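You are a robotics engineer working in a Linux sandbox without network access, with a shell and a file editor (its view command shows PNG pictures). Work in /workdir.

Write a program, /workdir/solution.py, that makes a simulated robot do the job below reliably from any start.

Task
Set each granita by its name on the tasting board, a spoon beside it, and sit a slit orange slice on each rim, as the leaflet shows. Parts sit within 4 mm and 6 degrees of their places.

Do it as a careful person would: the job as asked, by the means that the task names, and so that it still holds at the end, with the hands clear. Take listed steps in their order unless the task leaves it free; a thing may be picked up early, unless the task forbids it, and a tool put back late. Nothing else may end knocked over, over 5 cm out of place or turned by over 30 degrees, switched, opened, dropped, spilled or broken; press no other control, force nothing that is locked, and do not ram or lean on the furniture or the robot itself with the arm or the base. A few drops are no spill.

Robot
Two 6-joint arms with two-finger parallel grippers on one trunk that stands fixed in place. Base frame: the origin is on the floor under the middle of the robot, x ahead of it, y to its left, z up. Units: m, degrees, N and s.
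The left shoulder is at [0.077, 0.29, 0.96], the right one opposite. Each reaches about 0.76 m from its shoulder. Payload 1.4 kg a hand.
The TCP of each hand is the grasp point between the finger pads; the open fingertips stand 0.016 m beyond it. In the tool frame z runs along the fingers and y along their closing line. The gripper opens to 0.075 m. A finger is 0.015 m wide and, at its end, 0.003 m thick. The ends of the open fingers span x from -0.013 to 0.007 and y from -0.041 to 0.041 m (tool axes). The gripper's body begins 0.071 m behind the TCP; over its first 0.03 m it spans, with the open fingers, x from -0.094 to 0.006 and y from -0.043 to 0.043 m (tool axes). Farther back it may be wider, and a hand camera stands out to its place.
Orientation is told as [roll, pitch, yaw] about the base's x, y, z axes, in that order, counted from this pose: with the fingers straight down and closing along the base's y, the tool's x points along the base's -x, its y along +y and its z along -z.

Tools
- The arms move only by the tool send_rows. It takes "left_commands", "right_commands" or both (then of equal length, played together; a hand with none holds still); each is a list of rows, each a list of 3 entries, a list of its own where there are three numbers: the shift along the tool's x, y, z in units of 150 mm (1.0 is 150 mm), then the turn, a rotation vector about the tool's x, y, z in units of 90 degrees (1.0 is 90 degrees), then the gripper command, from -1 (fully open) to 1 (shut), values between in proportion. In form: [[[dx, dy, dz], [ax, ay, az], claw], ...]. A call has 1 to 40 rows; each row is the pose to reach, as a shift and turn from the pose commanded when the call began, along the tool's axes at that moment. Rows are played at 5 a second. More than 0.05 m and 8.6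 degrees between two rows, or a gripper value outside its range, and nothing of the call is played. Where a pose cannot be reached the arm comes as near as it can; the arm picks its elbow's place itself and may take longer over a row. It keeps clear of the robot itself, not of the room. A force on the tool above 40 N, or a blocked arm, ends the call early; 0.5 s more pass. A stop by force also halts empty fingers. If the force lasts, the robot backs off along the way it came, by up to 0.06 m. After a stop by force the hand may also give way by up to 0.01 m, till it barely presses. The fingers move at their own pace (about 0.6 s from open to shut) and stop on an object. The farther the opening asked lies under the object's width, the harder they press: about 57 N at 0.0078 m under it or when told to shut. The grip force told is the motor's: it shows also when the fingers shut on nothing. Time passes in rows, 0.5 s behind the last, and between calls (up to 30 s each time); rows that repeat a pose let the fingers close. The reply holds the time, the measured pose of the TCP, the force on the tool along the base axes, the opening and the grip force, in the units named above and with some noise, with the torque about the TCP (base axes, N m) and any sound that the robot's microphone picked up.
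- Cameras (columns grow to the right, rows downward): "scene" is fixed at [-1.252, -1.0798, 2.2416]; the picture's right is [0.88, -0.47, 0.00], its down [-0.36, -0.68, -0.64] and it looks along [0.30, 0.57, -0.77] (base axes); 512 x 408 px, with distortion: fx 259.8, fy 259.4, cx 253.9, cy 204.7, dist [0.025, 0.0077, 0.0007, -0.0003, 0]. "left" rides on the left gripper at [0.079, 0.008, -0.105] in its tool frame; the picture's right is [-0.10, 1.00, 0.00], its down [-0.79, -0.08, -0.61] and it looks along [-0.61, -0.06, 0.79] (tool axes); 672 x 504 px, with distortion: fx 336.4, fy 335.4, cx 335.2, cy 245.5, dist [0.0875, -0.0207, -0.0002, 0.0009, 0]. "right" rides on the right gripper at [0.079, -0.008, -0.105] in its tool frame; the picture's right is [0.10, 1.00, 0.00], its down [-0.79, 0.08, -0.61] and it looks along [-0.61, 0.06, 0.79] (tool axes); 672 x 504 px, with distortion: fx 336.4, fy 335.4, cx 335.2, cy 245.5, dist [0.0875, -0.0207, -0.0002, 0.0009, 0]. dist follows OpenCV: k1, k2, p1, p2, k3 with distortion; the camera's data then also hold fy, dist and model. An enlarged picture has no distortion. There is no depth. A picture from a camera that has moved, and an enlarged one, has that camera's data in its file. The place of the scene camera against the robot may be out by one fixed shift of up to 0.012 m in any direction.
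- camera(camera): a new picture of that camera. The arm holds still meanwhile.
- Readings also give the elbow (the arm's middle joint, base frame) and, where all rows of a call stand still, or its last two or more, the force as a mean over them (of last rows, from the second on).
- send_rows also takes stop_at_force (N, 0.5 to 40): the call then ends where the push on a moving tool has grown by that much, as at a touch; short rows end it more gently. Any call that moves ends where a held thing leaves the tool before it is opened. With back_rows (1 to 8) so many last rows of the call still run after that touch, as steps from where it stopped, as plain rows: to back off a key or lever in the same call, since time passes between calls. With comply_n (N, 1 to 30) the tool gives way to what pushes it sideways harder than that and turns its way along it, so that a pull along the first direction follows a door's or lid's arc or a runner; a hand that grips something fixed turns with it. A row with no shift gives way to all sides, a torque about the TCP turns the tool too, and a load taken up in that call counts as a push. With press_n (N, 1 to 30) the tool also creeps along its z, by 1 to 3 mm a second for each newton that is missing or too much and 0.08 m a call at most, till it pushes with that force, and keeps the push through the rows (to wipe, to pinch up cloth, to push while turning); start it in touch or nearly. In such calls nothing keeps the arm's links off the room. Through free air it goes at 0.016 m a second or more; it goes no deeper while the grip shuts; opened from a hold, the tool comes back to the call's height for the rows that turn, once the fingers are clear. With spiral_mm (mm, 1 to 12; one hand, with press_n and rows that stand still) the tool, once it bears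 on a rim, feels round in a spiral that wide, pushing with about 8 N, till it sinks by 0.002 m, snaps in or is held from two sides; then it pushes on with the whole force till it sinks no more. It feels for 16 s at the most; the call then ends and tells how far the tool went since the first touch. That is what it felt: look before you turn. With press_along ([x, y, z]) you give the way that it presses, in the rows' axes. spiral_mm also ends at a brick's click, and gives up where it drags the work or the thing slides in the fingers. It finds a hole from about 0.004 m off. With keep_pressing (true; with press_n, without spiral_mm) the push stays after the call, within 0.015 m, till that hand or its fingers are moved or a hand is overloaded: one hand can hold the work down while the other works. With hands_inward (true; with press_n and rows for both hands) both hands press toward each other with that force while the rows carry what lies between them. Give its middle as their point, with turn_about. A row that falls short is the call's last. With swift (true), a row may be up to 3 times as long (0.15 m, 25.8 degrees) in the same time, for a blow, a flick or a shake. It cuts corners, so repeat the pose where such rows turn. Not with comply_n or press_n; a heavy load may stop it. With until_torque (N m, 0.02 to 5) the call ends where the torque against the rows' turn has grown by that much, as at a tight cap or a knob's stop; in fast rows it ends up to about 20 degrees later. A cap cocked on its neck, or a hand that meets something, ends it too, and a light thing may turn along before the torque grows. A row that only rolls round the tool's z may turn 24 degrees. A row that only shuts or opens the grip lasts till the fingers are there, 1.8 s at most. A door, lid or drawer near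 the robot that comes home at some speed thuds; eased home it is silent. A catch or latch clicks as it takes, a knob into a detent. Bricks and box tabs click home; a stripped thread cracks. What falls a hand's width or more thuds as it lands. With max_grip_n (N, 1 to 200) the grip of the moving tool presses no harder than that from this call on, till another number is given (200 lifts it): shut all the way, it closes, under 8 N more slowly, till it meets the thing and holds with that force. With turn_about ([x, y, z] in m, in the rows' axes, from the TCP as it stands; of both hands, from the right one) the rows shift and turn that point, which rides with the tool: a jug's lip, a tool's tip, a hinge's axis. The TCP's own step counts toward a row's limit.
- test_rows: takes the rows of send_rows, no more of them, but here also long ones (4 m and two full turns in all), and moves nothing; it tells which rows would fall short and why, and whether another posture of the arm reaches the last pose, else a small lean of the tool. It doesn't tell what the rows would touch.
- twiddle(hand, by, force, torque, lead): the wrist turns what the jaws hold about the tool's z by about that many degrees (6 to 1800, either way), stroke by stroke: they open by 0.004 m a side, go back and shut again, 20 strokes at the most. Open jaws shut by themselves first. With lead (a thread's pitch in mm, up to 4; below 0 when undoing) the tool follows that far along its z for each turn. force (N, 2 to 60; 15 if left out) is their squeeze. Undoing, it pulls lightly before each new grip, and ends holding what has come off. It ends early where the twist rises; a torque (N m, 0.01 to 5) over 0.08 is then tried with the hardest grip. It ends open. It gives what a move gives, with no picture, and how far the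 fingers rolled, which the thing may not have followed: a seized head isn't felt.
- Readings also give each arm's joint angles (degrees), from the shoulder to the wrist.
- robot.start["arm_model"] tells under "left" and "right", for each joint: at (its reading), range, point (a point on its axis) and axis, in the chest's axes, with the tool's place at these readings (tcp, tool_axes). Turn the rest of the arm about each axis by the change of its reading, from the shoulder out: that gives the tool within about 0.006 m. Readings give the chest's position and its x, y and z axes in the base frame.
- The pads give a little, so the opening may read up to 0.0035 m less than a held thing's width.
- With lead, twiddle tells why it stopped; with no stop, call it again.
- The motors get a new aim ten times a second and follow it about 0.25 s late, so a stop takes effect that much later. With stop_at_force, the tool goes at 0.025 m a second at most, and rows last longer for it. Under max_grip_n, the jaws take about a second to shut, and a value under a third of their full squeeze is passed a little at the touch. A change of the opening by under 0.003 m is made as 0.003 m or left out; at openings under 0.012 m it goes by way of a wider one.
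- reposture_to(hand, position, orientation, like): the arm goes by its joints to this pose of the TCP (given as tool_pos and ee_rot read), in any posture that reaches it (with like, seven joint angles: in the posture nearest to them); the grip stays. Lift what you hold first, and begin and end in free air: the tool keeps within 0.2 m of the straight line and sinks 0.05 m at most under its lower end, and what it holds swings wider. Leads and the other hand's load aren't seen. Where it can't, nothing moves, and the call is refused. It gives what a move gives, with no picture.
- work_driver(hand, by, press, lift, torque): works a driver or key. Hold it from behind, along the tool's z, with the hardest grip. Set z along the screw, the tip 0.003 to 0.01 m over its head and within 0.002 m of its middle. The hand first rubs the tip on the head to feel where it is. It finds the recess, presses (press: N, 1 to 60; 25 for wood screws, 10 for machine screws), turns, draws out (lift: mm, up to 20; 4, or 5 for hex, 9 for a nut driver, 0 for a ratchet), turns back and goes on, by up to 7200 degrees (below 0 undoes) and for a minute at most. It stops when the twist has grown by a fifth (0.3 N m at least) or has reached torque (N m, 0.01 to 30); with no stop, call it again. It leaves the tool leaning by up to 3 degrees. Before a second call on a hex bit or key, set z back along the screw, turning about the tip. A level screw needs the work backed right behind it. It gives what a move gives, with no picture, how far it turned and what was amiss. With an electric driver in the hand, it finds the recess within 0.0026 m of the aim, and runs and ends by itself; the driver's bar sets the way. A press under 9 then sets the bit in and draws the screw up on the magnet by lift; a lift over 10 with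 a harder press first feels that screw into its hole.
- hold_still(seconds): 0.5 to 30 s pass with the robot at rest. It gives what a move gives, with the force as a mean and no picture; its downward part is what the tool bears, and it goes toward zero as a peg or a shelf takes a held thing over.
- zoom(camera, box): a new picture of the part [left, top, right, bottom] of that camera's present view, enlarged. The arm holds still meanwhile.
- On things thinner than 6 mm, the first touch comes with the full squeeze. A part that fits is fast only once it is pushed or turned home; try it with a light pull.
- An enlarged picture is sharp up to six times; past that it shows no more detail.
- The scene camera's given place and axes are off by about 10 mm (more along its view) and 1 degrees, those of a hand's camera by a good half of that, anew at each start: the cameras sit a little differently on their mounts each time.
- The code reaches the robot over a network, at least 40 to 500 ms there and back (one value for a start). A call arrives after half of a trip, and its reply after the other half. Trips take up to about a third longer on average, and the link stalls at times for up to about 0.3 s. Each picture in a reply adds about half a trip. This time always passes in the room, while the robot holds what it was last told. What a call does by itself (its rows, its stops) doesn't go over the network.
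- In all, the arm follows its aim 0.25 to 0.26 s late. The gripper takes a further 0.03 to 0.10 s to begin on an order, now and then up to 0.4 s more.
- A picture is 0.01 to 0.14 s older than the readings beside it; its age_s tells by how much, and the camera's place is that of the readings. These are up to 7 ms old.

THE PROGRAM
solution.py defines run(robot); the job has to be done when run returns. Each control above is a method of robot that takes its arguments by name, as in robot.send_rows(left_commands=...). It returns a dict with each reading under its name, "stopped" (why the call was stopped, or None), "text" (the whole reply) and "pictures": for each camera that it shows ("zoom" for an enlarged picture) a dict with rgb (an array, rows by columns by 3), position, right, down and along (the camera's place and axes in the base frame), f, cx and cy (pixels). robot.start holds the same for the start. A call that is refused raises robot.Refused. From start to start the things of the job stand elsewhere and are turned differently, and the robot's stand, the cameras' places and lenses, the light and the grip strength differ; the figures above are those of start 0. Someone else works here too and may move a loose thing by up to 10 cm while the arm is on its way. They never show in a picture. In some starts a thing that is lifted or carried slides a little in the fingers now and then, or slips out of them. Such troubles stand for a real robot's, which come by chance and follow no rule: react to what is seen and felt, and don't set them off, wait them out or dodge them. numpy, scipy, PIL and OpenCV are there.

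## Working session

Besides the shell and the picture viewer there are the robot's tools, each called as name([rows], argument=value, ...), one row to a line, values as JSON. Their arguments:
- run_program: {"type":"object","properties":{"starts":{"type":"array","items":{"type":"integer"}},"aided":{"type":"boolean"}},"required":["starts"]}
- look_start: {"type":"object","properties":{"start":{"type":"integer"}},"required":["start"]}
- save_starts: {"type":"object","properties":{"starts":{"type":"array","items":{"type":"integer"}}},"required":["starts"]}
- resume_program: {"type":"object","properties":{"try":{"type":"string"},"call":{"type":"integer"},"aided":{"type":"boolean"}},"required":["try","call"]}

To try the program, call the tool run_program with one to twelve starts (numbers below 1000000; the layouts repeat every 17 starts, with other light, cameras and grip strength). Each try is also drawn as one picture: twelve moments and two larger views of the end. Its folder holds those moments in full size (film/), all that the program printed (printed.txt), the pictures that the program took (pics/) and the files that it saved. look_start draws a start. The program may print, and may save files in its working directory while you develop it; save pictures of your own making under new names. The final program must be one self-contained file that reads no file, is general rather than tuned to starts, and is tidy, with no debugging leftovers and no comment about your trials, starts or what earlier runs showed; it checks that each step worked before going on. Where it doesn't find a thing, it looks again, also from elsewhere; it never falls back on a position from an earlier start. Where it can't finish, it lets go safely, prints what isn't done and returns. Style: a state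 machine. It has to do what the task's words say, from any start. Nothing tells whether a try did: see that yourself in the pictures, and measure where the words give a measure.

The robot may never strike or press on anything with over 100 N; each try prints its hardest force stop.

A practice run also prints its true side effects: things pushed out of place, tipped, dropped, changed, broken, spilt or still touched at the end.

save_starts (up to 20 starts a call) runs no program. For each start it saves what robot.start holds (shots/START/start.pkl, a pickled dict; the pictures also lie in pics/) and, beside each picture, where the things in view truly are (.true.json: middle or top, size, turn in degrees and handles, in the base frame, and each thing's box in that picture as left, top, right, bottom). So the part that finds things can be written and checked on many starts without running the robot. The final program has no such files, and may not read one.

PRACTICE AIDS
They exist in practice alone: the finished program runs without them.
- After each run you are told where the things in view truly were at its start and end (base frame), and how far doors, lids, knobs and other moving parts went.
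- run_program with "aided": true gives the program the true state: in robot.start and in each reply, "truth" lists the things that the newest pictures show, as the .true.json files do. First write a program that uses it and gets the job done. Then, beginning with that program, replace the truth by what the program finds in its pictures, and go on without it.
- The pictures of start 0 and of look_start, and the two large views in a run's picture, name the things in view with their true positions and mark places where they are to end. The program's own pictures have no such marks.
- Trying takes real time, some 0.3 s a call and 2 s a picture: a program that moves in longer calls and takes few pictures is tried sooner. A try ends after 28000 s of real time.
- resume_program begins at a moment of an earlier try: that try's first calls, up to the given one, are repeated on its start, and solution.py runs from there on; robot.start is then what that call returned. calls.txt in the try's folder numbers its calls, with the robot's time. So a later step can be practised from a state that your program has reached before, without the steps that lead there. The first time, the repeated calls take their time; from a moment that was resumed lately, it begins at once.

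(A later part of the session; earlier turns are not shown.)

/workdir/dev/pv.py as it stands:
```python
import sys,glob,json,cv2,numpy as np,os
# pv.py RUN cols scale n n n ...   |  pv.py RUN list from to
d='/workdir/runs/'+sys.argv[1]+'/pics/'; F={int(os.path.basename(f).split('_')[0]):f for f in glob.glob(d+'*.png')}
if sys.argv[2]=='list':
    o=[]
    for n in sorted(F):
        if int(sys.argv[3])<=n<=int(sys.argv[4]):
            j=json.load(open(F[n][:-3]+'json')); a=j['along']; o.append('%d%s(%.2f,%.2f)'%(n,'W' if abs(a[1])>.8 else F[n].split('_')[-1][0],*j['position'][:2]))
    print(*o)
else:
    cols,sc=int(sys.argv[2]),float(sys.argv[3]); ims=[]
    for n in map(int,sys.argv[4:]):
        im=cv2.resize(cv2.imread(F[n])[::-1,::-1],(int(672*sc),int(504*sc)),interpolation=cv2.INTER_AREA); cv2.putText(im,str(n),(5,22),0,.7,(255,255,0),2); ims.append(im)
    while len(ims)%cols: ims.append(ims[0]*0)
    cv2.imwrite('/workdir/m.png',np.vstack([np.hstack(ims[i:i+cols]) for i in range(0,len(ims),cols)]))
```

View /workdir/m.png

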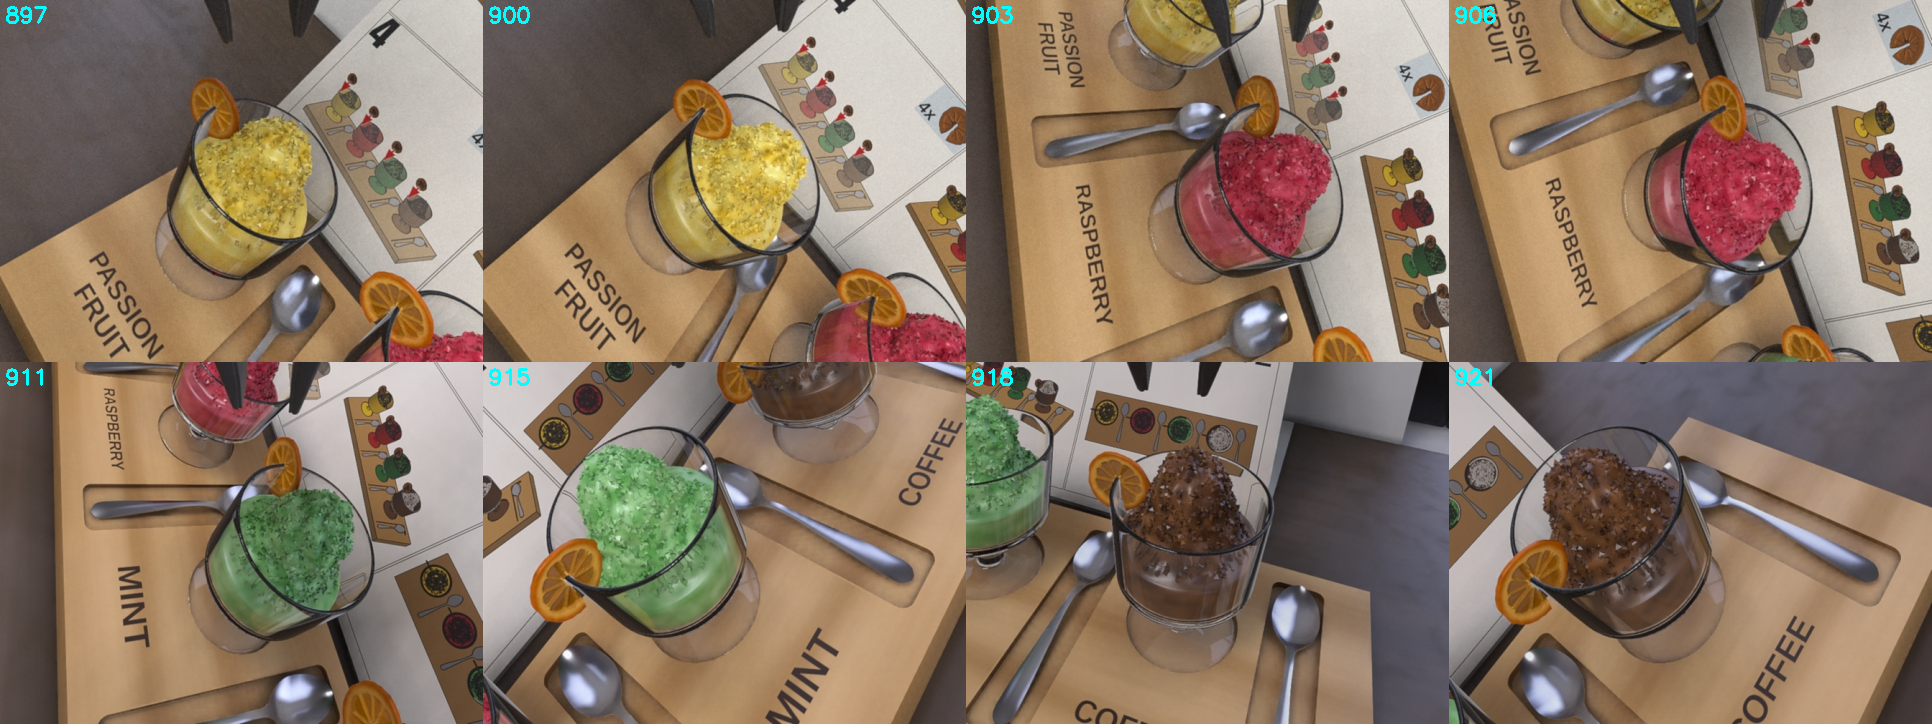

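```bash
cd /workdir; python3 dev/pv.py 036_start229 4 0.72 286 290 366 385 404 418 420 422 478 582 600 674
```

```text
(no output)
```

View /workdir/m.png

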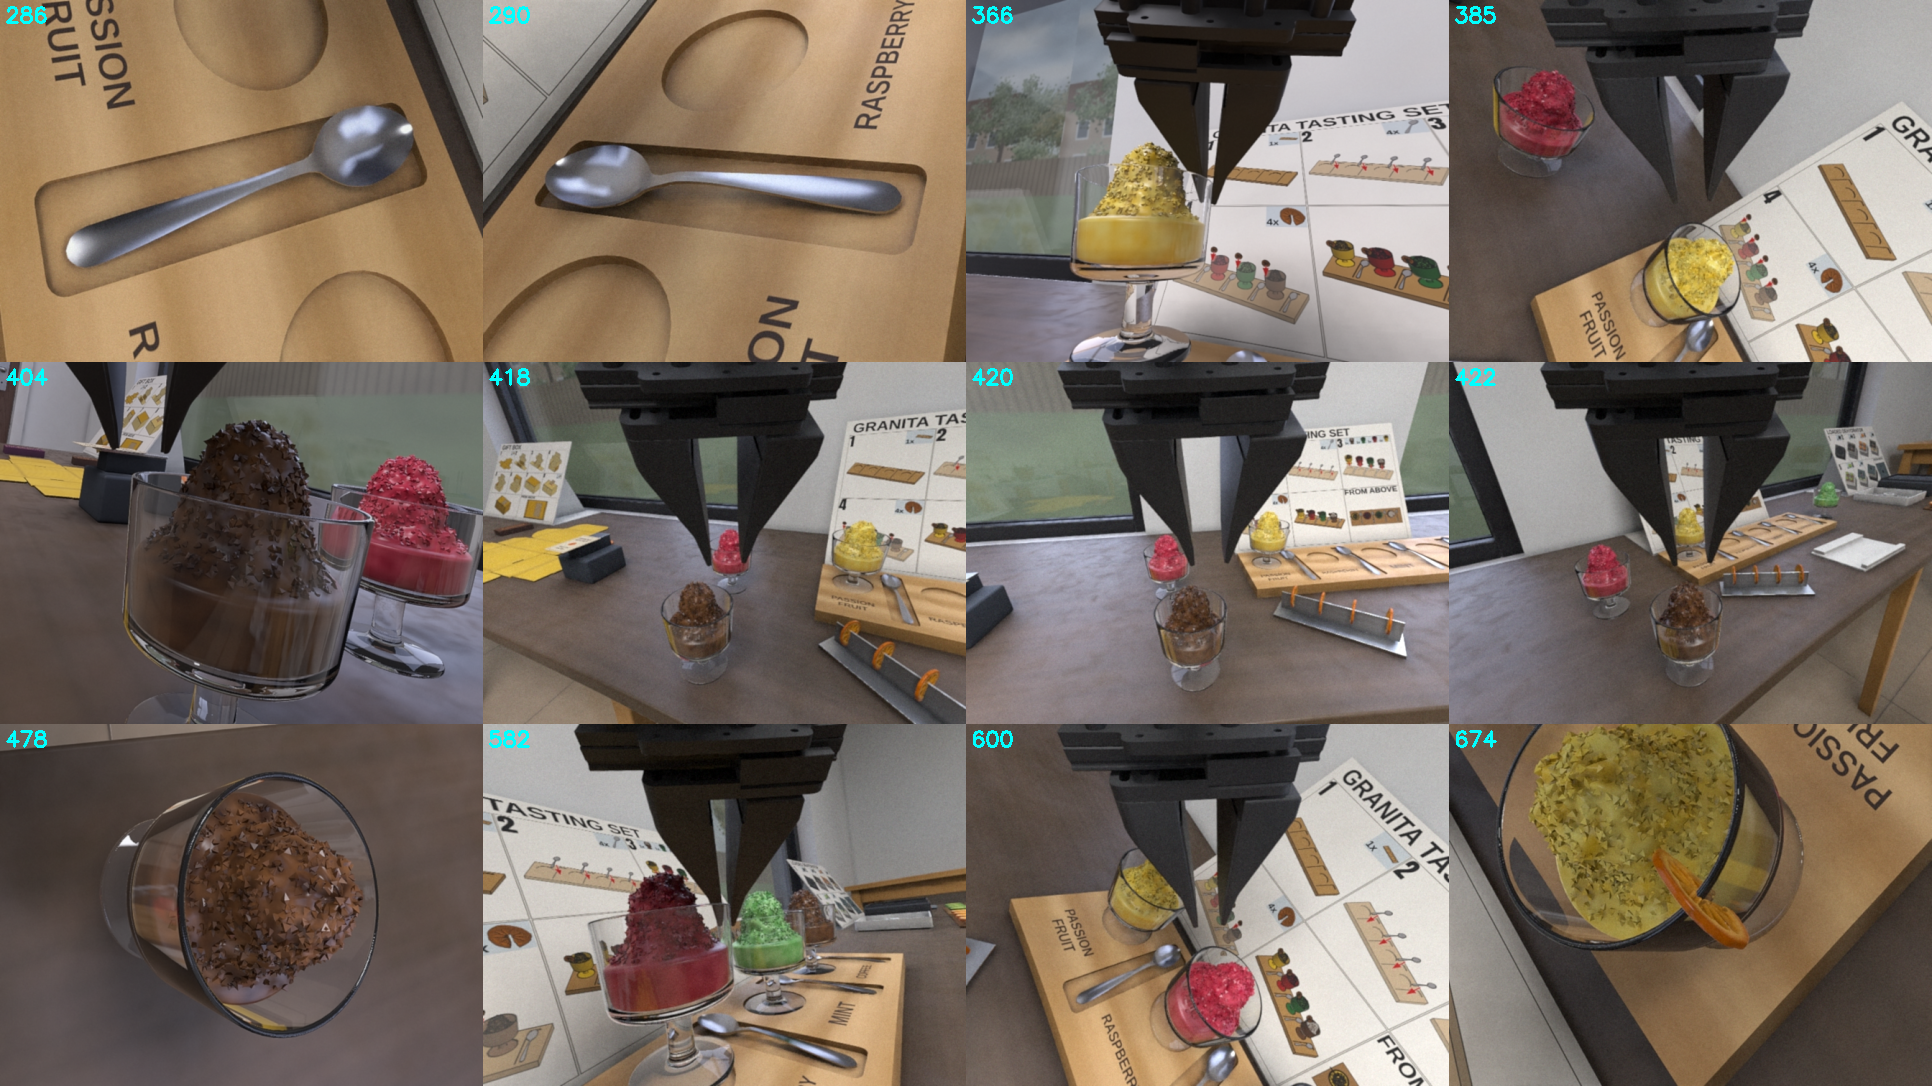

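```bash
cd /workdir; cat > dev/bias.py <<'E'
import numpy as np,sys
np.set_printoptions(precision=1,suppress=True,linewidth=200)
E=[];S=[]
for f in sys.argv[1:]:
  for l in open(f):
    s,b,*parts=[np.array(p.split(),float) for p in l.split('|')]; parts=[p.reshape(-1,2)-b[:2] for p in parts]
    if any(len(p)!=4 for p in parts): continue
    def errs(yaw):
        a=np.radians(yaw); R=np.array([[np.cos(a),-np.sin(a)],[np.sin(a),np.cos(a)]])
        return np.array([(p@R)[np.argsort((p@R)[:,0])]-[(n[0]+116*k,n[1]) for k in range(4)] for p,n in zip(parts,((-198,18),(-142,0),(-234.6,18)))])
    y=min(b[2]+np.arange(-.5,.51,.02),key=lambda y:sum(w*np.sum(e**2) for w,e in zip((3,1),errs(y))))
    E.append(errs(y)); S.append(int(s[0]))
E=np.array(E)
for i,n in enumerate(('glass','spoon','slice')):
    print(n,'x mean',E[:,i,:,0].mean(0),'sd',E[:,i,:,0].std(0),'y mean',E[:,i,:,1].mean(0),'sd',E[:,i,:,1].std(0), 'all %.2f %.2f'%(E[:,i,:,1].mean(),E[:,i,:,1].std()))
    print(' y sorted',np.sort(E[:,i,:,1].ravel())[np.r_[0:8,-8:0]],' x sorted',np.sort(E[:,i,:,0].ravel())[np.r_[0:4,-4:0]])
    print(' r top',np.sort(np.linalg.norm(E[:,i],axis=-1).ravel())[-12:])
R=E[:,2]-E[:,0]; print('slice-glass y',R[...,1].mean(0),R[...,1].std(0),R[...,1].mean(),np.sort(R[...,1].ravel())[np.r_[0:8,-8:0]])
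print(len(S))
E
python3 dev/bias.py dev/e033.txt dev/e035.txt dev/e036.txt; cat src/60_locate.py | sed -n 1,140p
```

```text
glass x mean [-0.5 -0.2  0.  -0.2] sd [0.7 0.8 0.7 0.7] y mean [-0.8 -0.7 -1.1 -1.1] sd [0.5 0.7 0.8 0.6] all -0.91 0.66
 y sorted [-2.2 -2.  -1.9 -1.8 -1.8 -1.8 -1.8 -1.8  0.2  0.3  0.5  0.7  0.9  0.9  1.   1.2]  x sorted [-1.8 -1.8 -1.7 -1.7  1.2  1.3  1.3  1.4]
 r top [1.8 1.9 1.9 1.9 1.9 2.  2.  2.  2.  2.  2.3 2.4]
spoon x mean [ 0.1 -0.2  0.1  0.1] sd [1.1 1.  1.  0.8] y mean [ 0.5 -0.  -0.1  0. ] sd [1.1 1.2 1.  0.9] all 0.08 1.10
 y sorted [-2.7 -2.1 -1.9 -1.8 -1.8 -1.8 -1.6 -1.6  1.9  1.9  2.   2.   2.2  2.2  3.   3.2]  x sorted [-2. -2. -2. -2.  2.  2.  2.  3.]
 r top [2.2 2.3 2.3 2.4 2.6 2.7 2.7 2.8 3.  3.  3.  3.8]
slice x mean [-0.7 -0.4 -0.1 -0.1] sd [0.7 0.9 0.7 1.6] y mean [-0.5 -0.4 -0.3 -0.6] sd [1.4 1.6 1.3 3.2] all -0.44 2.01
 y sorted [-17.6  -3.7  -3.4  -3.   -2.8  -2.8  -2.7  -2.7   2.1   2.1   2.2   2.4   2.9   3.    3.2   3.8]  x sorted [-2.2 -2.2 -2.1 -2.   1.3  1.4  1.4  7.6]
 r top [ 2.8  2.8  3.   3.1  3.1  3.1  3.1  3.3  3.7  3.7  3.8 19.2]
slice-glass y [0.3 0.3 0.8 0.5] [1.3 1.2 0.9 3.2] 0.4719745454196936 [-16.6  -2.2  -1.9  -1.8  -1.8  -1.5  -1.5  -1.5   2.6   2.6   2.7   2.9   2.9   3.    3.5   3.8]
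34


# ---------------------------------------------------------------- finding things

MIDDLE = {"spoon": 0.005, "glass": 0.06, "slice": 0.0, "rail": 0.015, "rest": 0.01, "board": 0.0}   # height of a thing's middle
# How far a thing may be from where it is expected, in its own axes (mm, degrees).
AT_REST = {"spoon": [4, 4, 3, 4, 4, 3], "glass": [4, 4, 2.5, 2.5, 2.5, 0.01], "slice": [3, 3, 4, 8, 8, 3],
           "rail": [4, 4, 1, 0.3, 0.3, 3], "rest": [4, 4, 1, 0.3, 0.3, 3]}
FLAVOURS = {"passion fruit": (175, 153, 74), "raspberry": (135, 46, 60), "mint": (95, 135, 87), "coffee": (76, 54, 41)}


class Thing:
    def __init__(self, kind, pose, flavour=None):
        self.kind, self.pose, self.flavour = kind, pose, flavour

    def middle(self, pose=None):
        return carry(self.pose if pose is None else pose, MIDDLE[self.kind] * UP)


def locate(shape, guess, views, spread, wobble=0.15, **search):
    """Refine a thing's pose from several pictures; spread is in its own axes, in mm and degrees."""
    eyes = {view: (k, inv(view.camera())) for k, view in enumerate(views)}

    def place(x, view):
        k, eye = eyes[view]
        return twist([0, 0, 0, x[6 + 2 * k], x[7 + 2 * k], 0]) @ eye @ guess @ twist(x)

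    fit = snap(shape, place, views, np.r_[spread, np.full(2 * len(views), wobble if views[1:] else 1e-3)], **search)
    return guess @ twist(fit.x), fit


def locate_at_rest(thing, views, wobble=0.15):
    """Fit a thing that nothing holds. A slice that is nearly upright hangs plumb."""
    guess, spread = thing.pose, np.array(AT_REST[thing.kind], float)
    if thing.kind == "slice" and guess[2, 1] > 0.96:
        guess, spread[3] = guess @ rx(np.degrees(np.arctan2(guess[2, 2], guess[2, 1]))), 0.1
    return locate(EDGES[thing.kind], guess, views, spread, wobble)


def best_fit(results):
    return max(results, key=lambda result: result[1].match)


def locate_fallen(slice_, views):
    """Fit a slice that hangs on nothing, so that its slit may point any way."""
    return best_fit(locate(slice_edges, slice_.pose @ rz(roll), views, AT_REST["slice"][:5] + [10]) for roll in range(0, 360, 24))


def witnesses(views, point, count=4):
    """The nearest views that show a point and most of what is round it, from well above."""
    near = point + circle(25, 0, 8)[:, 0]
    lines = {view: view.camera()[:3, 3] - point for view in views if view.at(near)[1].mean() > 0.7}
    ranked = sorted(lines, key=lambda view: np.linalg.norm(lines[view]))
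    return [view for view in ranked if np.linalg.norm(lines[view]) < 0.62 and unit(lines[view])[2] > 0.35][:count]


def grain(rgb):
    """The direction of a picture's edges as doubled angles, in vectors that are longer the clearer the edge is."""
    dx, dy = (cv2.Sobel(np.sqrt(rgb + 5), -1, *axes) / 8 for axes in ((1, 0), (0, 1)))
    field = np.dstack([np.sum(dy * dy - dx * dx, axis=2), np.sum(-2 * dx * dy, axis=2)])
    return cv2.GaussianBlur(field / (np.sum(dx * dx + dy * dy, axis=2, keepdims=True) + 0.05), (0, 0), 0.8)


def pattern(lines):
    """The grain that strokes would give, weighted so that no one direction outvotes the others."""
    angle = np.radians(bearing(lines[:, 1] - lines[:, 0]))
    weight = np.sum(np.cos(angle - angle[:, None]) ** 12, axis=1) ** -0.8
    return np.c_[np.cos(2 * angle), np.sin(2 * angle)] * (weight / weight.sum())[:, None]


def evidence(kind, pose, views):
    """How well the pictures' grain follows a thing's outline, where 0 is chance and 1 is perfect."""
    total = 0.0
    for view in views:
        T = inv(view.camera()) @ pose
        rays = carry(T, np.vstack([lines for _, lines in EDGES[kind](inv(T)[:3, 3])]))
        uv = lens(view.picture, rays)
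        total += np.sum((sample(view.grain, uv[:, 0]) * pattern(uv))[view.shows(rays[:, 0])])
    return total / (len(views) + 0.3)


def warmth(rgb):
    """0 for the grey of steel or china, up to 1 for the colour of wood."""
    return np.float32(np.interp(orangeness(rgb), [0.06, 0.28], [0, 1]))


def sightings(view, search):
    """(score, pose) wherever the edges in a picture run along an outline that stands at some level."""
    x, y = view.camera()[:2, 3:] + [-0.45, 0.45]
    grid = floor_grid(x, y, search.level + search.outline[..., 2].mean(), search.step)
    cells = np.argwhere(view.at(grid[::10, ::10])[1]) * 10
    if len(cells) < 20:
        return []
    grid = grid[cells[:, 0].min():cells[:, 0].max() + 10, cells[:, 1].min():cells[:, 1].max() + 10]
    rgb, shown = view.at(grid)
    field, warm, scores = grain(rgb) * shown[..., None], cv2.blur(warmth(rgb), (9, 9)), []
    for yaw in search.yaws:
        turned = carry(rz(yaw), search.outline)
        spots = np.round(turned[:, 0, 1::-1] / search.step).astype(int)
        size = np.abs(spots).max(axis=0)
        kernel = np.zeros((*(2 * size + 1), 2), np.float32)
        np.add.at(kernel, tuple((spots + size).T), pattern(turned))
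        scores.append(sum(cv2.filter2D(field[..., k], -1, kernel[..., k], borderType=cv2.BORDER_CONSTANT) for k in (0, 1)))
        for spot in search.grey:
            scores[-1] -= 0.25 * np.roll(warm, -(carry(rz(yaw), spot)[1::-1] / search.step).astype(int), (0, 1))
    best, which = np.max(scores, axis=0), np.argmax(scores, axis=0)
    return [(best[cell], shift(*grid[cell][:2], search.level) @ rz(search.yaws[which[cell]]))
            for cell in summits(best, 8, 0.2)[:10]]


def flavour_at(pose, views):
    """The flavour whose colour a glass's heap has, or None."""
    heap = carry(pose, np.vstack([circle(r, z, 12)[:, 0] for r, z in ((5, 98), (9, 94), (12, 88))]))
    seen = np.vstack([rgb[shown] for rgb, shown in (view.at(heap) for view in views)] + [[(1, 1, 1)]])
    ratios = np.log((np.median(seen, axis=0) + 2) / np.add(list(FLAVOURS.values()), 2))
    unlike = np.linalg.norm(np.c_[np.diff(ratios), ratios.mean(axis=1)] / [0.07, 0.11, 0.3], axis=1)
    return list(FLAVOURS)[unlike.argmin()] if unlike.min() < 6 else None


# Spread tells how far off a sighting may be, in mm and degrees; grey lists spots that have no colour.
Search = collections.namedtuple("Search", "outline level yaws step spread grey")
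SEARCH = {
    "spoon": Search(spoon_edges(UP)[0][1], TABLE + 0.009, range(0, 360, 4), 0.0015, [4, 4, 7, 4, 6, 3], [(0.04, 0, 0.003)]),
    "glass": Search(circle(RIM_RADIUS, RIM_HEIGHT - 1, 100), TABLE + 0.005, [0], 0.0015, [5, 5, 8, 2, 2, 0.01], []),
    "rail": Search(rectangle(75, 22, 4), TABLE, range(0, 180, 3), 0.002, [3, 3, 1.5, 0.3, 0.3, 2], [(0, 0, 0.004)]),
    "rest": Search(rectangle(85, 53, 6), TABLE, range(0, 180, 3), 0.004, [4, 4, 1.5, 0.3, 0.3, 2], [(0, 0, 0.005)]),
}


def weigh(kind, guess, views):
    """(evidence, thing) for a thing that is fitted to the pictures near a guess."""
    search, near = SEARCH[kind], witnesses(views, Thing(kind, guess).middle())
    pose, fit = locate(EDGES[kind], guess, near, search.spread, 0.25)
    if fit.seen < 0.4 or np.abs(fit.x[:6] / search.spread).max() > 5:
        return 0.0, Thing(kind, guess)
    warm = sum(warmth(view.at(carry(pose, spot))[0]) for view in near for spot in search.grey) / len(near)
    return ((evidence(kind, pose, near) + fit.match) / 2 - 0.25 * warm,
            Thing(kind, pose, flavour_at(pose, near) if kind == "glass" else None))
```

```bash
cd /workdir; cat src/40_shapes.py
```

```text
# ---------------------------------------------------------------- shapes, in mm

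TABLE = 0.75
BOARD_TOP = TABLE + 0.018
BEAM_TOP = floor_grid((-0.11, 0.18), (-0.435, 0.44), 0.867, 0.029).reshape(-1, 3)
FINGER_FACE, FINGER_END, END_WIDTH = 6.3, 14, 10.8    # the fingers' side toward the camera, and their flat end
FINGER_BACK = [(FINGER_FACE, y, z) for y, z in ((3.06, 11.8), (5.05, 0.5), (7.44, -12.9), (15.46, -32), (24.8, -54.6))]
FINGER_EDGE = [(-8.9, -0.1, 8.9), (-14.8, -0.14, 2.75), (-26.85, 0.5, -11.1), (-49.8, 2.12, -36.1)]
FINGER_TIP = [(FINGER_FACE, 1.4, FINGER_END), (FINGER_FACE, 2.3, FINGER_END)]


def hand_pieces(width):
    """Convex pieces of the gripper, as the hand's own camera sees it."""
    tip = FINGER_TIP + FINGER_BACK[:3] + FINGER_EDGE + [(FINGER_FACE - x, 0, FINGER_END) for x in (0, END_WIDTH)]
    root = FINGER_BACK[2:] + FINGER_EDGE[2:] + [(FINGER_FACE, 0, -13), (FINGER_FACE, 30, -67), (-80, 2, -68)]
    pieces = [(np.array(part) * MM + [0, width / 2, 0]) * [1, side, 1] for part in (tip, root) for side in (1, -1)]
    return pieces + [np.array([(10, y, z) for y in (-50, 0, 50) for z in (-59, -85)]) * MM]


def open_fingers(eye):
    one = np.vstack([strokes(FINGER_BACK, 2), strokes(FINGER_EDGE, 3), strokes(FINGER_TIP, 0.3)]) + [0, OPEN / 2, 0]
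    return [("hand", np.vstack([one, one * [1, -1, 1]]))]


PITCH, HOLLOW = 116, 4
RECESS, RECESS_RADIUS = (-198, 18), 29
SLOT, SLOT_SIZE = (-142, 0), (29, 126.8)
BOARD_CORNERS = np.array([(-245, -75, 0), (245, -75, 0), (245, 75, 0), (-245, 75, 0)])


def board_sides(eye):
    """The board's upper edges, and for each whether the side below it faces the eye."""
    for a, b in zip(BOARD_CORNERS, np.roll(BOARD_CORNERS, -1, axis=0)):
        yield strokes([a, b], 9), np.cross(b - a, UP) @ (eye / MM - a) > 0


def board_outline(eye):
    return [("wood", np.vstack([edge - facing * 0.018 * UP for edge, facing in board_sides(eye)]))]


def hollow_rims():
    """Strokes round the recesses and slots, anticlockwise."""
    lines, (w, h) = [], np.array(SLOT_SIZE) / 2
    for k in range(4):
        x, y = SLOT[0] + k * PITCH, SLOT[1]
        lines.append(circle(RECESS_RADIUS, 0, 24, (RECESS[0] + k * PITCH, RECESS[1])))
        for s in (1, -1):
            lines += [strokes([(x + s * w, y - s * (h - 7), 0), (x + s * w, y + s * (h - 7), 0)], 12),
                      strokes([(x + s * 9, y + s * h, 0), (x - s * 9, y + s * h, 0)], 6)]
    return np.vstack(lines)


def board_edges(eye):
    rims = hollow_rims()
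    inward = unit(np.cross(UP, rims[:, 1] - rims[:, 0]))
    walls = np.sum(inward * unit(eye - rims[:, 0]), axis=1) > 0.3
    lines = [rims[walls], rims[walls] - HOLLOW * MM * UP, rims[~walls][::2]]
    for edge, facing in board_sides(eye):
        lines += [edge] + [edge[::2] - 0.018 * UP] * int(facing)
    return [("edge", np.vstack(lines))]


# The spoon lies on z = 0 with its bowl toward +x: place, half width and height of its edge.
SPOON = np.array([(-59.3, 0, 1.5), (-57.5, 3.8, 1.9), (-53, 5.2, 2), (-45, 4.9, 3.1), (-30, 3.8, 4.7), (-15, 2.6, 6.1),
                  (0, 1.8, 7.2), (10, 1.8, 7.3), (17, 1.9, 5.6), (21, 3.6, 4.1), (25, 8.4, 4.3), (31, 11.7, 5.3),
                  (38, 12.3, 6.7), (46, 11, 7.2), (53, 8.1, 7.2), (57.5, 4, 7.2), (58.9, 0, 7.4)])


def spoon_edges(eye):
    return [("edge", strokes(np.vstack([SPOON * [1, -1, 1], SPOON[-2::-1]]), 2.5))]


def rounded(lines, radius, eye):
    """The silhouette, to the right as the eye sees it, of a tube round some strokes."""
    return lines + radius * MM * unit(np.cross(lines[:, 1:] - lines[:, :1], eye - lines))


def unhidden(lines, eye, radius, low, high):
    """The strokes that an upright cylinder round the origin does not hide."""
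    sight = lines[:, :1] / MM + unit(eye - lines[:, :1]) * np.arange(10, 120, 6)[:, None]
    inside = (np.hypot(sight[..., 0], sight[..., 1]) < radius) & (sight[..., 2] > low) & (sight[..., 2] < high)
    return lines[~inside.any(axis=1)]


RIM_RADIUS, RIM_HEIGHT, FOOT_RADIUS = 37, 86, 28


def glass_edges(eye):
    """The lip, and the silhouettes of bowl, stem and foot."""
    towards, far = bearing(eye), np.hypot(*eye[:2]) / MM + 1
    half = np.degrees(np.arccos(min(1, (31 + 0.08 * eye[2] / MM) / far)))
    bowl, base = [], [circle(FOOT_RADIUS, 1, 48)]
    if half > 50:
        span = (towards - half, towards + half - 360 * (eye[2] < 0.036))
        bowl.append(rounded(circle(28.4, 41.9, 18, span=span), 6, eye))
        for side in (1, -1):
            bowl.append(carry(rz(towards + side * half), strokes([(34.5, 0, 44), (37.5, 0, 83)][::side], 3.5)))
            base.append(carry(rz(towards + side * 88), strokes([(7, 0, 12), (7, 0, 32)][::side], 2)))
    return [("lip", unhidden(circle(RIM_RADIUS, RIM_HEIGHT - 1, 64), eye, 21, 70, 102)),
            ("outer", np.vstack(bowl + [unhidden(np.vstack(base), eye, 35, 38, 86)]))]


def slot_pose(k):
    return shift((SLOT[0] + k * PITCH) * MM, SLOT[1] * MM, (1.4 - HOLLOW) * MM) @ rz(90)


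def across_rest(along):
    return shift(along * MM, 0.001, 0.014) @ rz(90)


def recess_pose(k):
    return shift((RECESS[0] + k * PITCH) * MM, RECESS[1] * MM, -HOLLOW * MM)


# A slice's z is its normal and its slit opens toward -y.
SLICE_RADIUS, SLIT_END = 16, 3
ON_RIM = shift(-(RIM_RADIUS - 0.4) * MM, 0, (RIM_HEIGHT - SLIT_END) * MM) @ rx(90)


def on_rail(along):
    return shift(along * MM, 0, (34 - SLIT_END) * MM) @ rz(90) @ rx(90)


def slice_edges(eye):
    """The peel's silhouette, and the slit if a face is turned to the eye."""
    lines = circle(SLICE_RADIUS - 1.2, 0, 48, span=(-72, 252))
    lines = rounded(lines if eye[2] > 0 else lines[:, ::-1], 1, eye)
    lines[..., 2] += 0.15 * MM * np.sign(lines[:, :1, 2])
    if abs(unit(eye)[2]) > 0.7:
        half = np.array([(-3.7, -15.3, 0), (-1.6, -10.5, 0), (-1.6, SLIT_END, 0)])
        slit = strokes(np.vstack([half, half[::-1] * [-1, 1, 1]]), 1.8)
        lines = np.vstack([lines, slit if eye[2] > 0 else slit[:, ::-1]])
    return [("peel", lines)]


def rail_edges(eye):
    return [("edge", np.vstack([rectangle(75, 22, 4), strokes([(-70, 0, 34), (70, 0, 34)], 6)]))]


def rest_edges(eye):
    ends = [strokes([(x, -50, 5), (x, 50, 5)], 4) for x in (-85, 85)]
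    return [("edge", np.vstack(ends + [strokes([(-80, y, 14), (80, y, 14)], 6) for y in (-51, -41, 28, 51)]))]


EDGES = {"spoon": spoon_edges, "glass": glass_edges, "slice": slice_edges, "rail": rail_edges, "rest": rest_edges,
         "board": board_edges}
```

```bash
cd /workdir; for s in 224 232; do echo == $s; python3 dev/pv.py 036_start$s list 115 800 | sed 's/(0\./(./g; s/,0\./,./g; s/-0\./-./g'; done; ls runs/036_start232/pics | grep zoom.png | tail -8 | tr '\n' ' '
```

```text
== 224
115l(.57,.25) 117l(.64,.33) 122r(.45,-.28) 124r(.41,-.21) 127r(.42,-.16) 130z(.46,-.25) 132z(.36,-.15) 136z(.38,-.22) 150r(.42,-.29) 152r(.44,-.20) 154r(.38,-.16) 157r(.56,-.16) 159r(.42,.02) 161r(.37,-.09) 163r(.42,-.29) 165r(.47,-.44) 168r(.51,-.46) 170r(.57,-.32) 172r(.65,-.31) 179l(.62,.12) 181l(.49,-.09) 183l(.42,-.01) 185l(.46,.10) 189l(.41,.39) 191l(.59,.42) 193l(.60,.30) 195l(.65,.36) 200r(.45,-.28) 202r(.41,-.21) 204r(.42,-.16) 207z(.45,-.26) 209z(.36,-.15) 214z(.37,-.21) 220z(.37,-.22) 225r(.55,-.23) 235r(.63,-.26) 236z(.63,-.26) 239r(.54,-.18) 240z(.54,-.18) 243z(.37,-.47) 245z(.35,-.34) 248z(.46,-.29) 250z(.37,-.19) 254z(.38,-.26) 263z(.38,-.26) 267r(.54,-.11) 277r(.60,-.16) 278z(.60,-.16) 281r(.53,-.06) 282z(.53,-.06) 286z(.53,.17) 289z(.49,.31) 292z(.40,-.13) 295W(.47,.01) 301z(.36,-.16) 310z(.36,-.16) 313l(.53,.03) 322l(.57,.02) 323z(.57,.02) 327l(.57,.14) 328z(.57,.14) 333l(.58,.02) 334z(.58,.02) 338l(.57,.14) 339z(.57,.14) 344z(.54,.03) 354z(.54,.03) 358l(.53,.04) 373l(.57,.02) 374z(.57,.02) 378l(.57,.15) 379z(.57,.15) 385z(.60,-.48) 388z(.54,-.40) 390z(.48,-.42) 393z(.45,-.29) 398z(.56,-.50) 410z(.56,-.50) 415r(.42,-.26) 425z(.45,-.29) 427z(.37,-.20) 429z(.45,-.29) 431z(.37,-.20) 435z(.39,-.27) 442z(.39,-.27) 448r(.56,-.34) 459r(.62,-.36) 460z(.62,-.36) 463r(.55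,-.25) 464z(.55,-.25) 467z(.58,-.48) 470z(.54,-.40) 473z(.37,-.47) 475z(.35,-.34) 479z(.37,-.40) 486z(.37,-.41) 489z(.37,-.19) 506z(.43,-.25) 508z(.33,-.17) 510z(.43,-.25) 512z(.33,-.17) 514z(.58,-.48) 517z(.54,-.40) 522z(.57,-.45) 541r(.51,-.54) 543r(.51,-.43) 546r(.55,-.33) 548r(.56,-.20) 550r(.40,-.00) 552r(.33,-.12) 554r(.41,-.29) 556r(.49,-.45) 558r(.60,-.50) 561r(.56,-.38) 563r(.64,-.40) 569l(.58,.10) 571l(.39,-.14) 573l(.35,-.04) 575l(.31,.15) 577l(.36,.27) 579l(.47,.35) 582l(.57,.29) 584l(.65,.29) 589z(.45,-.29) 592z(.34,-.17) 595z(.58,-.50) 598z(.55,-.42) 601z(.43,-.25) 603z(.33,-.17) 606z(.53,.17) 609z(.49,.31) 614z(.49,.10) 617z(.37,.12) 621W(.45,.12) 630W(.45,.11) 634r(.58,-.26) 649r(.61,-.31) 650z(.61,-.31) 653r(.53,-.22) 654z(.53,-.22) 657z(.58,-.50) 660z(.54,-.42) 664z(.57,-.47) 673z(.57,-.47) 679r(.58,-.22) 694r(.62,-.22) 695z(.62,-.22) 698r(.52,-.16) 699z(.52,-.16) 702z(.37,-.14) 706W(.41,.01) 710W(.40,-.08) 720W(.40,-.08) 724l(.56,.11) 740l(.54,.08) 741z(.54,.08) 745l(.56,.23) 746z(.56,.23) 748z(.49,.17) 750z(.49,.32) 754z(.53,.23) 763z(.53,.23) 769l(.60,.05) 791l(.53,-.04) 792z(.53,-.04) 795W(.57,.11) 796W(.57,.11) 799z(.38,-.00)
== 232
117l(.64,.43) 122r(.39,-.29) 124r(.40,-.21) 127r(.38,-.12) 131z(.59,-.36) 134z(.54,-.25) 136z(.38,-.42) 139z(.33,-.29) 142z(.47,-.25) 144z(.38,-.15) 149z(.36,-.19) 156z(.36,-.19) 161r(.52,.02) 173r(.61,-.08) 174z(.61,-.08) 178r(.53,.02) 179z(.53,.02) 183z(.45,-.27) 185z(.38,-.19) 189z(.39,-.23) 196z(.38,-.23) 200r(.55,-.21) 212r(.60,-.28) 213z(.61,-.28) 217r(.54,-.17) 218z(.54,-.17) 220z(.45,-.31) 222z(.39,-.19) 226z(.38,-.27) 233z(.38,-.27) 238r(.54,-.09) 242r(.54,-.10) 250r(.60,-.16) 251z(.60,-.16) 255r(.53,-.05) 256z(.53,-.05) 259z(.44,-.18) 261z(.35,-.12) 265z(.38,-.10) 272z(.38,-.10) 276W(.47,-.09) 287z(.46,-.27) 289z(.37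,-.17) 291z(.46,-.27) 293z(.37,-.17) 299W(.57,-.32) 308W(.57,-.32) 314z(.41,-.15) 322z(.47,-.21) 324z(.38,-.10) 328z(.64,.24) 331z(.59,.38) 334z(.50,.24) 336z(.41,.36) 338z(.38,-.12) 341W(.48,.01) 347z(.38,-.14) 367r(.46,-.26) 369r(.44,-.20) 371r(.40,-.12) 373r(.50,-.06) 375r(.33,.06) 377r(.45,-.05) 379r(.30,-.14) 381W(.46,-.19) 383r(.60,-.37) 385r(.56,-.29) 387r(.63,-.32) 393l(.54,.20) 395l(.50,-.02) 397l(.42,.17) 399l(.39,.30) 401l(.37,.38) 403l(.52,.45) 405l(.57,.33) 409l(.63,.18) 412z(.41,.08) 415W(.43,.23) 419r(.42,-.32) 421r(.40,-.24) 423r(.37,-.17) 425z(.38,-.41) 427z(.33,-.29) 431z(.50,.24) 433z(.41,.36) 436z(.64,.24) 439z(.59,.38) 441z(.37,-.12) 444W(.47,.01) 449z(.38,-.14) 463z(.37,-.14) 467l(.54,.15) 474l(.56,.10) 475z(.56,.10) 479l(.56,.26) 480z(.56,.26) 484z(.38,-.41) 486z(.33,-.29) 489z(.59,-.35) 492z(.54,-.24) 496z(.57,-.31) 509z(.58,-.31) 515r(.59,-.09) 536r(.60,-.12) 537z(.60,-.12) 540r(.52,-.04) 541z(.52,-.04) 543z(.38,-.41) 545z(.33,-.29) 549z(.35,-.40) 555z(.35,-.39) 558r(.41,-.24) 562r(.41,-.24) 572z(.45,-.24) 574z(.35,-.16) 577z(.49,.24) 579z(.41,.36) 582z(.64,.24) 585z(.59,.38) 589z(.39,-.13) 592W(.42,.01) 596W(.43,-.06) 607W(.43,-.07) 613l(.56,.21) 632l(.58,.16) 633z(.58,.16) 636l(.53,.29) 637z(.53,.29) 640z(.49,.25) 642z(.41,.36) 647z(.47,.33) 655z(.47,.33) 661z(.44,-.05) 677z(.45,-.24) 679z(.35,-.16) 681z(.44,-.24) 683z(.35,-.16) 688z(.38,-.18) 695z(.39,-.18) 700r(.57,-.17) 716r(.62,-.22) 717z(.62,-.22) 720r(.52,-.15) 721z(.52,-.15) 725z(.64,.24) 728z(.59,.38) 732z(.65,.33) 744z(.65,.34) 750l(.58,.11) 766l(.55,.08) 767z(.55,.08) 770l(.56,.22) 771z(.56,.22) 774z(.42,.04) 777W(.48,.25) 782z(.38,.03) 798W(.61,.35) 800z(.41,.07)
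957_zoom.png 971_zoom.png 974_zoom.png 976_zoom.png 979_zoom.png 986_zoom.png 997_zoom.png 999_zoom.png 
```

```bash
cd /workdir; python3 dev/pv.py 036_start224 4 0.65 136 152 522 543; cp m.png /tmp/a.png; python3 dev/pv.py 036_start232 4 0.65 347 369 475 480; python3 -c "
import cv2,numpy as np
cv2.imwrite('m.png',np.vstack([cv2.imread('/tmp/a.png'),cv2.imread('m.png')]))"
```

```text
(no output)
```

View /workdir/m.png

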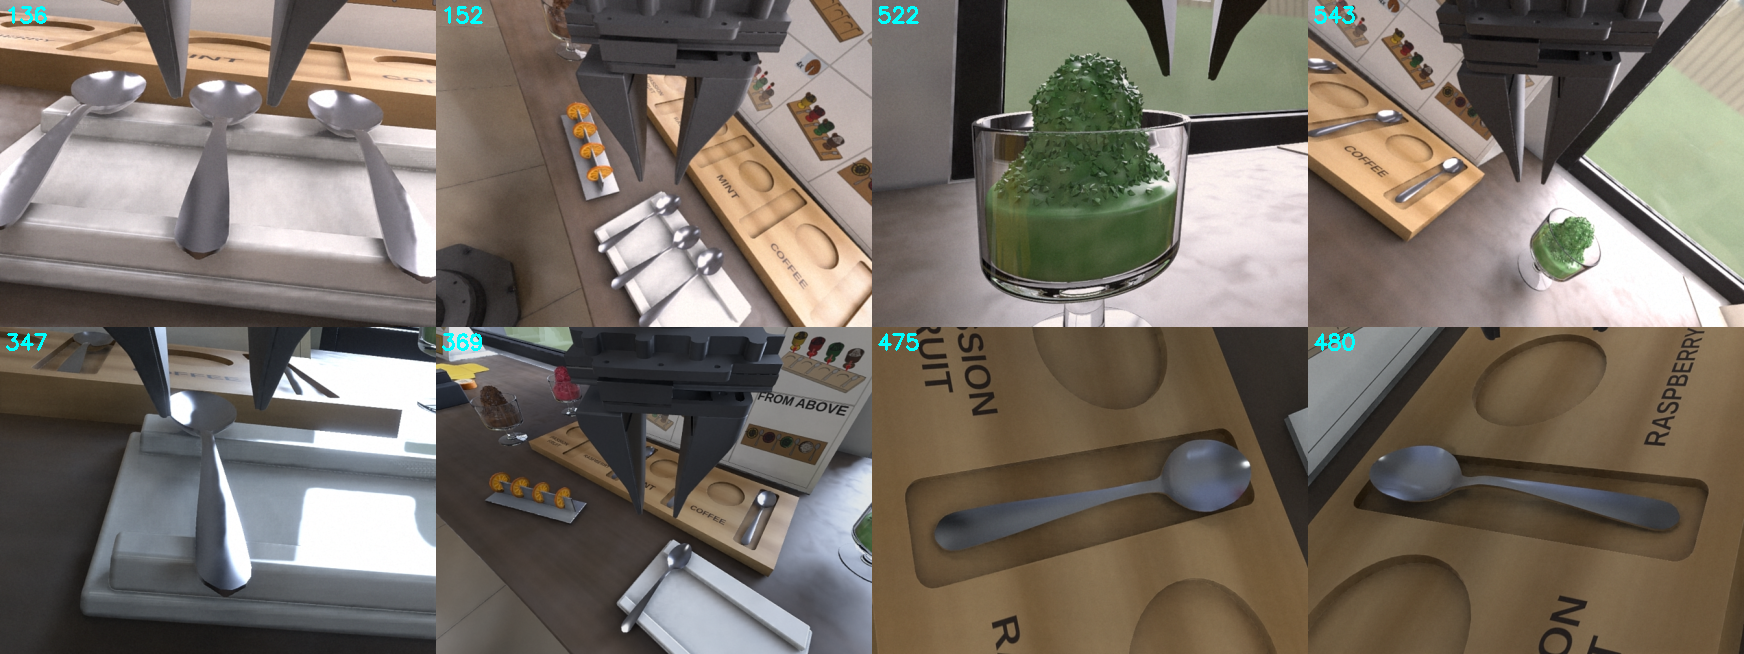

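```bash
cd /workdir; for s in 231 234; do echo == $s; grep -n reposture runs/036_start$s/calls.txt | tr '\n' ';'; echo; done; python3 dev/pv.py 036_start234 list 115 560 | sed 's/(0\./(./g; s/,0\./,./g; s/-0\./-./g'; grep -l "blocked" runs/*/log.txt 2>/dev/null | tail -12
```

```text
== 231
1:1 1.5 s reposture_to;2:2 2.6 s reposture_to;301:301 659.1 s reposture_to;367:367 802.5 s reposture_to;
== 234
1:1 1.5 s reposture_to;2:2 2.5 s reposture_to;353:353 729.5 s reposture_to;380:380 800.9 s reposture_to;
119r(.34,-.28) 121r(.38,-.21) 124r(.35,-.14) 126z(.40,-.22) 128z(.32,-.11) 131z(.32,-.39) 133z(.29,-.30) 135z(.37,-.32) 137z(.32,-.19) 143z(.32,-.26) 150z(.32,-.26) 155r(.49,-.04) 166r(.56,-.14) 167z(.56,-.14) 170r(.47,-.03) 171z(.47,-.03) 174z(.38,-.28) 176z(.31,-.19) 180z(.33,-.22) 187z(.33,-.22) 191r(.50,-.27) 200r(.54,-.31) 201z(.54,-.31) 205r(.50,-.18) 206z(.50,-.18) 209z(.39,-.26) 211z(.31,-.15) 216z(.33,-.18) 225z(.33,-.18) 230r(.50,-.16) 242r(.56,-.22) 243z(.56,-.22) 246r(.48,-.10) 247z(.48,-.10) 250z(.63,.23) 254z(.57,.32) 256z(.38,-.13) 259W(.44,-.00) 265z(.33,-.13) 279z(.34,-.13) 284l(.49,.09) 295l(.53,.09) 296z(.53,.09) 300l(.52,.20) 301z(.52,.20) 306z(.42,.14) 309z(.31,.13) 313z(.63,.24) 316z(.57,.32) 319z(.45,-.51) 321z(.43,-.38) 323z(.32,-.39) 326z(.29,-.30) 330z(.35,-.29) 339z(.35,-.29) 345W(.55,.05) 369l(.53,.14) 370z(.53,.14) 374l(.49,.24) 375z(.49,.24) 380z(.42,.14) 383z(.31,.13) 387W(.38,.15) 399W(.38,.15) 405r(.52,-.21) 421r(.54,-.27) 422z(.54,-.27) 425r(.47,-.16) 426z(.47,-.16) 431z(.63,.24) 434z(.57,.32) 438z(.61,.27) 449z(.61,.28) 455l(.54,.11) 470l(.51,.03) 471z(.51,.03) 475l(.52,.16) 476z(.52,.16) 480z(.45,-.51) 482z(.43,-.38) 487z(.45,-.45) 494z(.45,-.45) 500r(.53,-.15) 516r(.56,-.18) 517z(.56,-.18) 520r(.46,-.09) 521z(.46,-.09) 525z(.41,.01) 528W(.46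,.20) 533z(.37,.01) 550W(.60,.31) 552z(.36,.02) 556z(.36,.03) 558z(.36,.03)
runs/016_start44/log.txt
runs/017_start57/log.txt
runs/017_start61/log.txt
runs/017_start62/log.txt
runs/018_start66/log.txt
runs/022_start71/log.txt
runs/022_start78/log.txt
runs/023_start100/log.txt
runs/023_start74/log.txt
runs/023_start82/log.txt
runs/031_start94/log.txt
runs/032_start107/log.txt
```

```bash
cd /workdir; sed -n 326,354p runs/036_start234/calls.txt | awk '{printf "%s:%s:%s ", $1,$2,substr($4,1,4)}'; echo; sed -n 280,302p runs/036_start231/calls.txt | awk '{printf "%s:%s:%s ", $1,$2,substr($4,1,4)}'; echo; python3 dev/pv.py 036_start231 list 270 330; for r in 023_start100 031_start94 032_start107; do echo == $r; grep -B5 -A2 -m1 "blocked" runs/$r/log.txt | cut -c1-220; done
```

```text
326:682.7:send 327:684.3:send 328:684.3:came 329:684.5:zoom 330:691.4:send 331:694.8:send 332:698.2:send 333:699.8:send 334:699.9:zoom 335:703.9:send 336:706.3:send 337:706.4:zoom 338:707.7:send 339:710.3:send 340:711.8:send 341:711.9:zoom 342:714.1:send 343:715.5:send 344:716.9:send 345:718.9:send 346:720.2:send 347:721.6:send 348:722.4:send 349:724.2:send 350:726.5:send 351:728.4:send 352:728.5:zoom 353:729.5:repo 354:742.2:send 
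280:618.8:zoom 281:625.0:send 282:627.0:send 283:630.8:send 284:632.7:send 285:632.9:zoom 286:637.1:send 287:638.7:send 288:638.9:zoom 289:640.2:send 290:643.1:send 291:645.0:send 292:645.1:zoom 293:647.3:send 294:649.4:send 295:650.2:send 296:651.9:send 297:654.4:send 298:655.9:send 299:657.8:send 300:658.0:zoom 301:659.1:repo 302:671.1:send 
270z(0.52,-0.16) 273z(0.50,0.30) 276z(0.41,0.41) 279z(0.61,0.30) 283z(0.53,0.40) 286z(0.41,-0.06) 289W(0.46,0.10) 293W(0.41,0.08) 302W(0.42,0.08) 305l(0.53,0.16) 318l(0.58,0.12) 319z(0.58,0.12) 322l(0.58,0.26) 323z(0.58,0.26) 328z(0.60,-0.35)
== 023_start100
   reach_for glass [131] m0.62 s0.52 [-1.3  0.8 -0.8 -0.2 -0.  -0. ] [341.6  74.7  34. ] yaw67.0 tilt0.3 | true [342.7  77.   35. ] y128 t0
      ~ reach_for [-0.1  0.  -1. ] > [-0.1  0.  -1. ] [ 0.  -0.   0.3] 0
      ~ reach_for [-1.2 -1.  -4.5] > [ 0.2 -0.5  0.4] [ 0.   0.3 -0.3] 2
   grip w3.6 f29.3
[442] lift glass
!!! Setback('the right arm was stopped in row 4 (right hand): the arm was blocked; the commanded pose is now the measured one')
[444] recover glass
[444] lift glass
== 031_start94
   reach_for glass [150] m0.67 s0.60 [ 1.1 -0.4  1.6 -0.1 -0.1 -0. ] [-346.6   93.7   38.6] yaw79.7 tilt0.3 | true [-344.    93.1   35. ] y7 t0
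      ~ reach_for [-1.3 -1.  -4.6] > [1.3 0.7 2.4] [ 0.3 -0.2 -0.2] 2
      ~ reach_for [ 0.5 -0.3  2.2] > [-1.1  0.3  0.8] [-0.2  0.2 -0. ] 4
   grip w3.0 f31.1
[512] lift glass
!!! Setback('the left arm was stopped in row 4 (left hand): the arm was blocked; the commanded pose is now the measured one')
[514] recover glass
[514] lift glass
== 032_start107
   reach_for glass [115] m0.67 s0.56 [ 0.9 -0.1  0.1 -0.2  0.1  0. ] [-316.   -60.    37.3] yaw145.9 tilt0.1 | true [-314.1  -61.5   35. ] y-56 t0
      ~ reach_for [-0.1  0.4 -1.5] > [-0.1  0.4 -1.5] [-0.1  0.3  0.1] 0
      ~ reach_for [-0.  -1.5  0.4] > [ 0.7 -0.6  0.7] [0.3 0.4 0.3] 2
   grip w3.5 f30.4
[337] lift glass
!!! Setback('the right arm was stopped in row 9 (right hand): the arm was blocked; the commanded pose is now the measured one')
[338] recover glass
[338] lift glass
```

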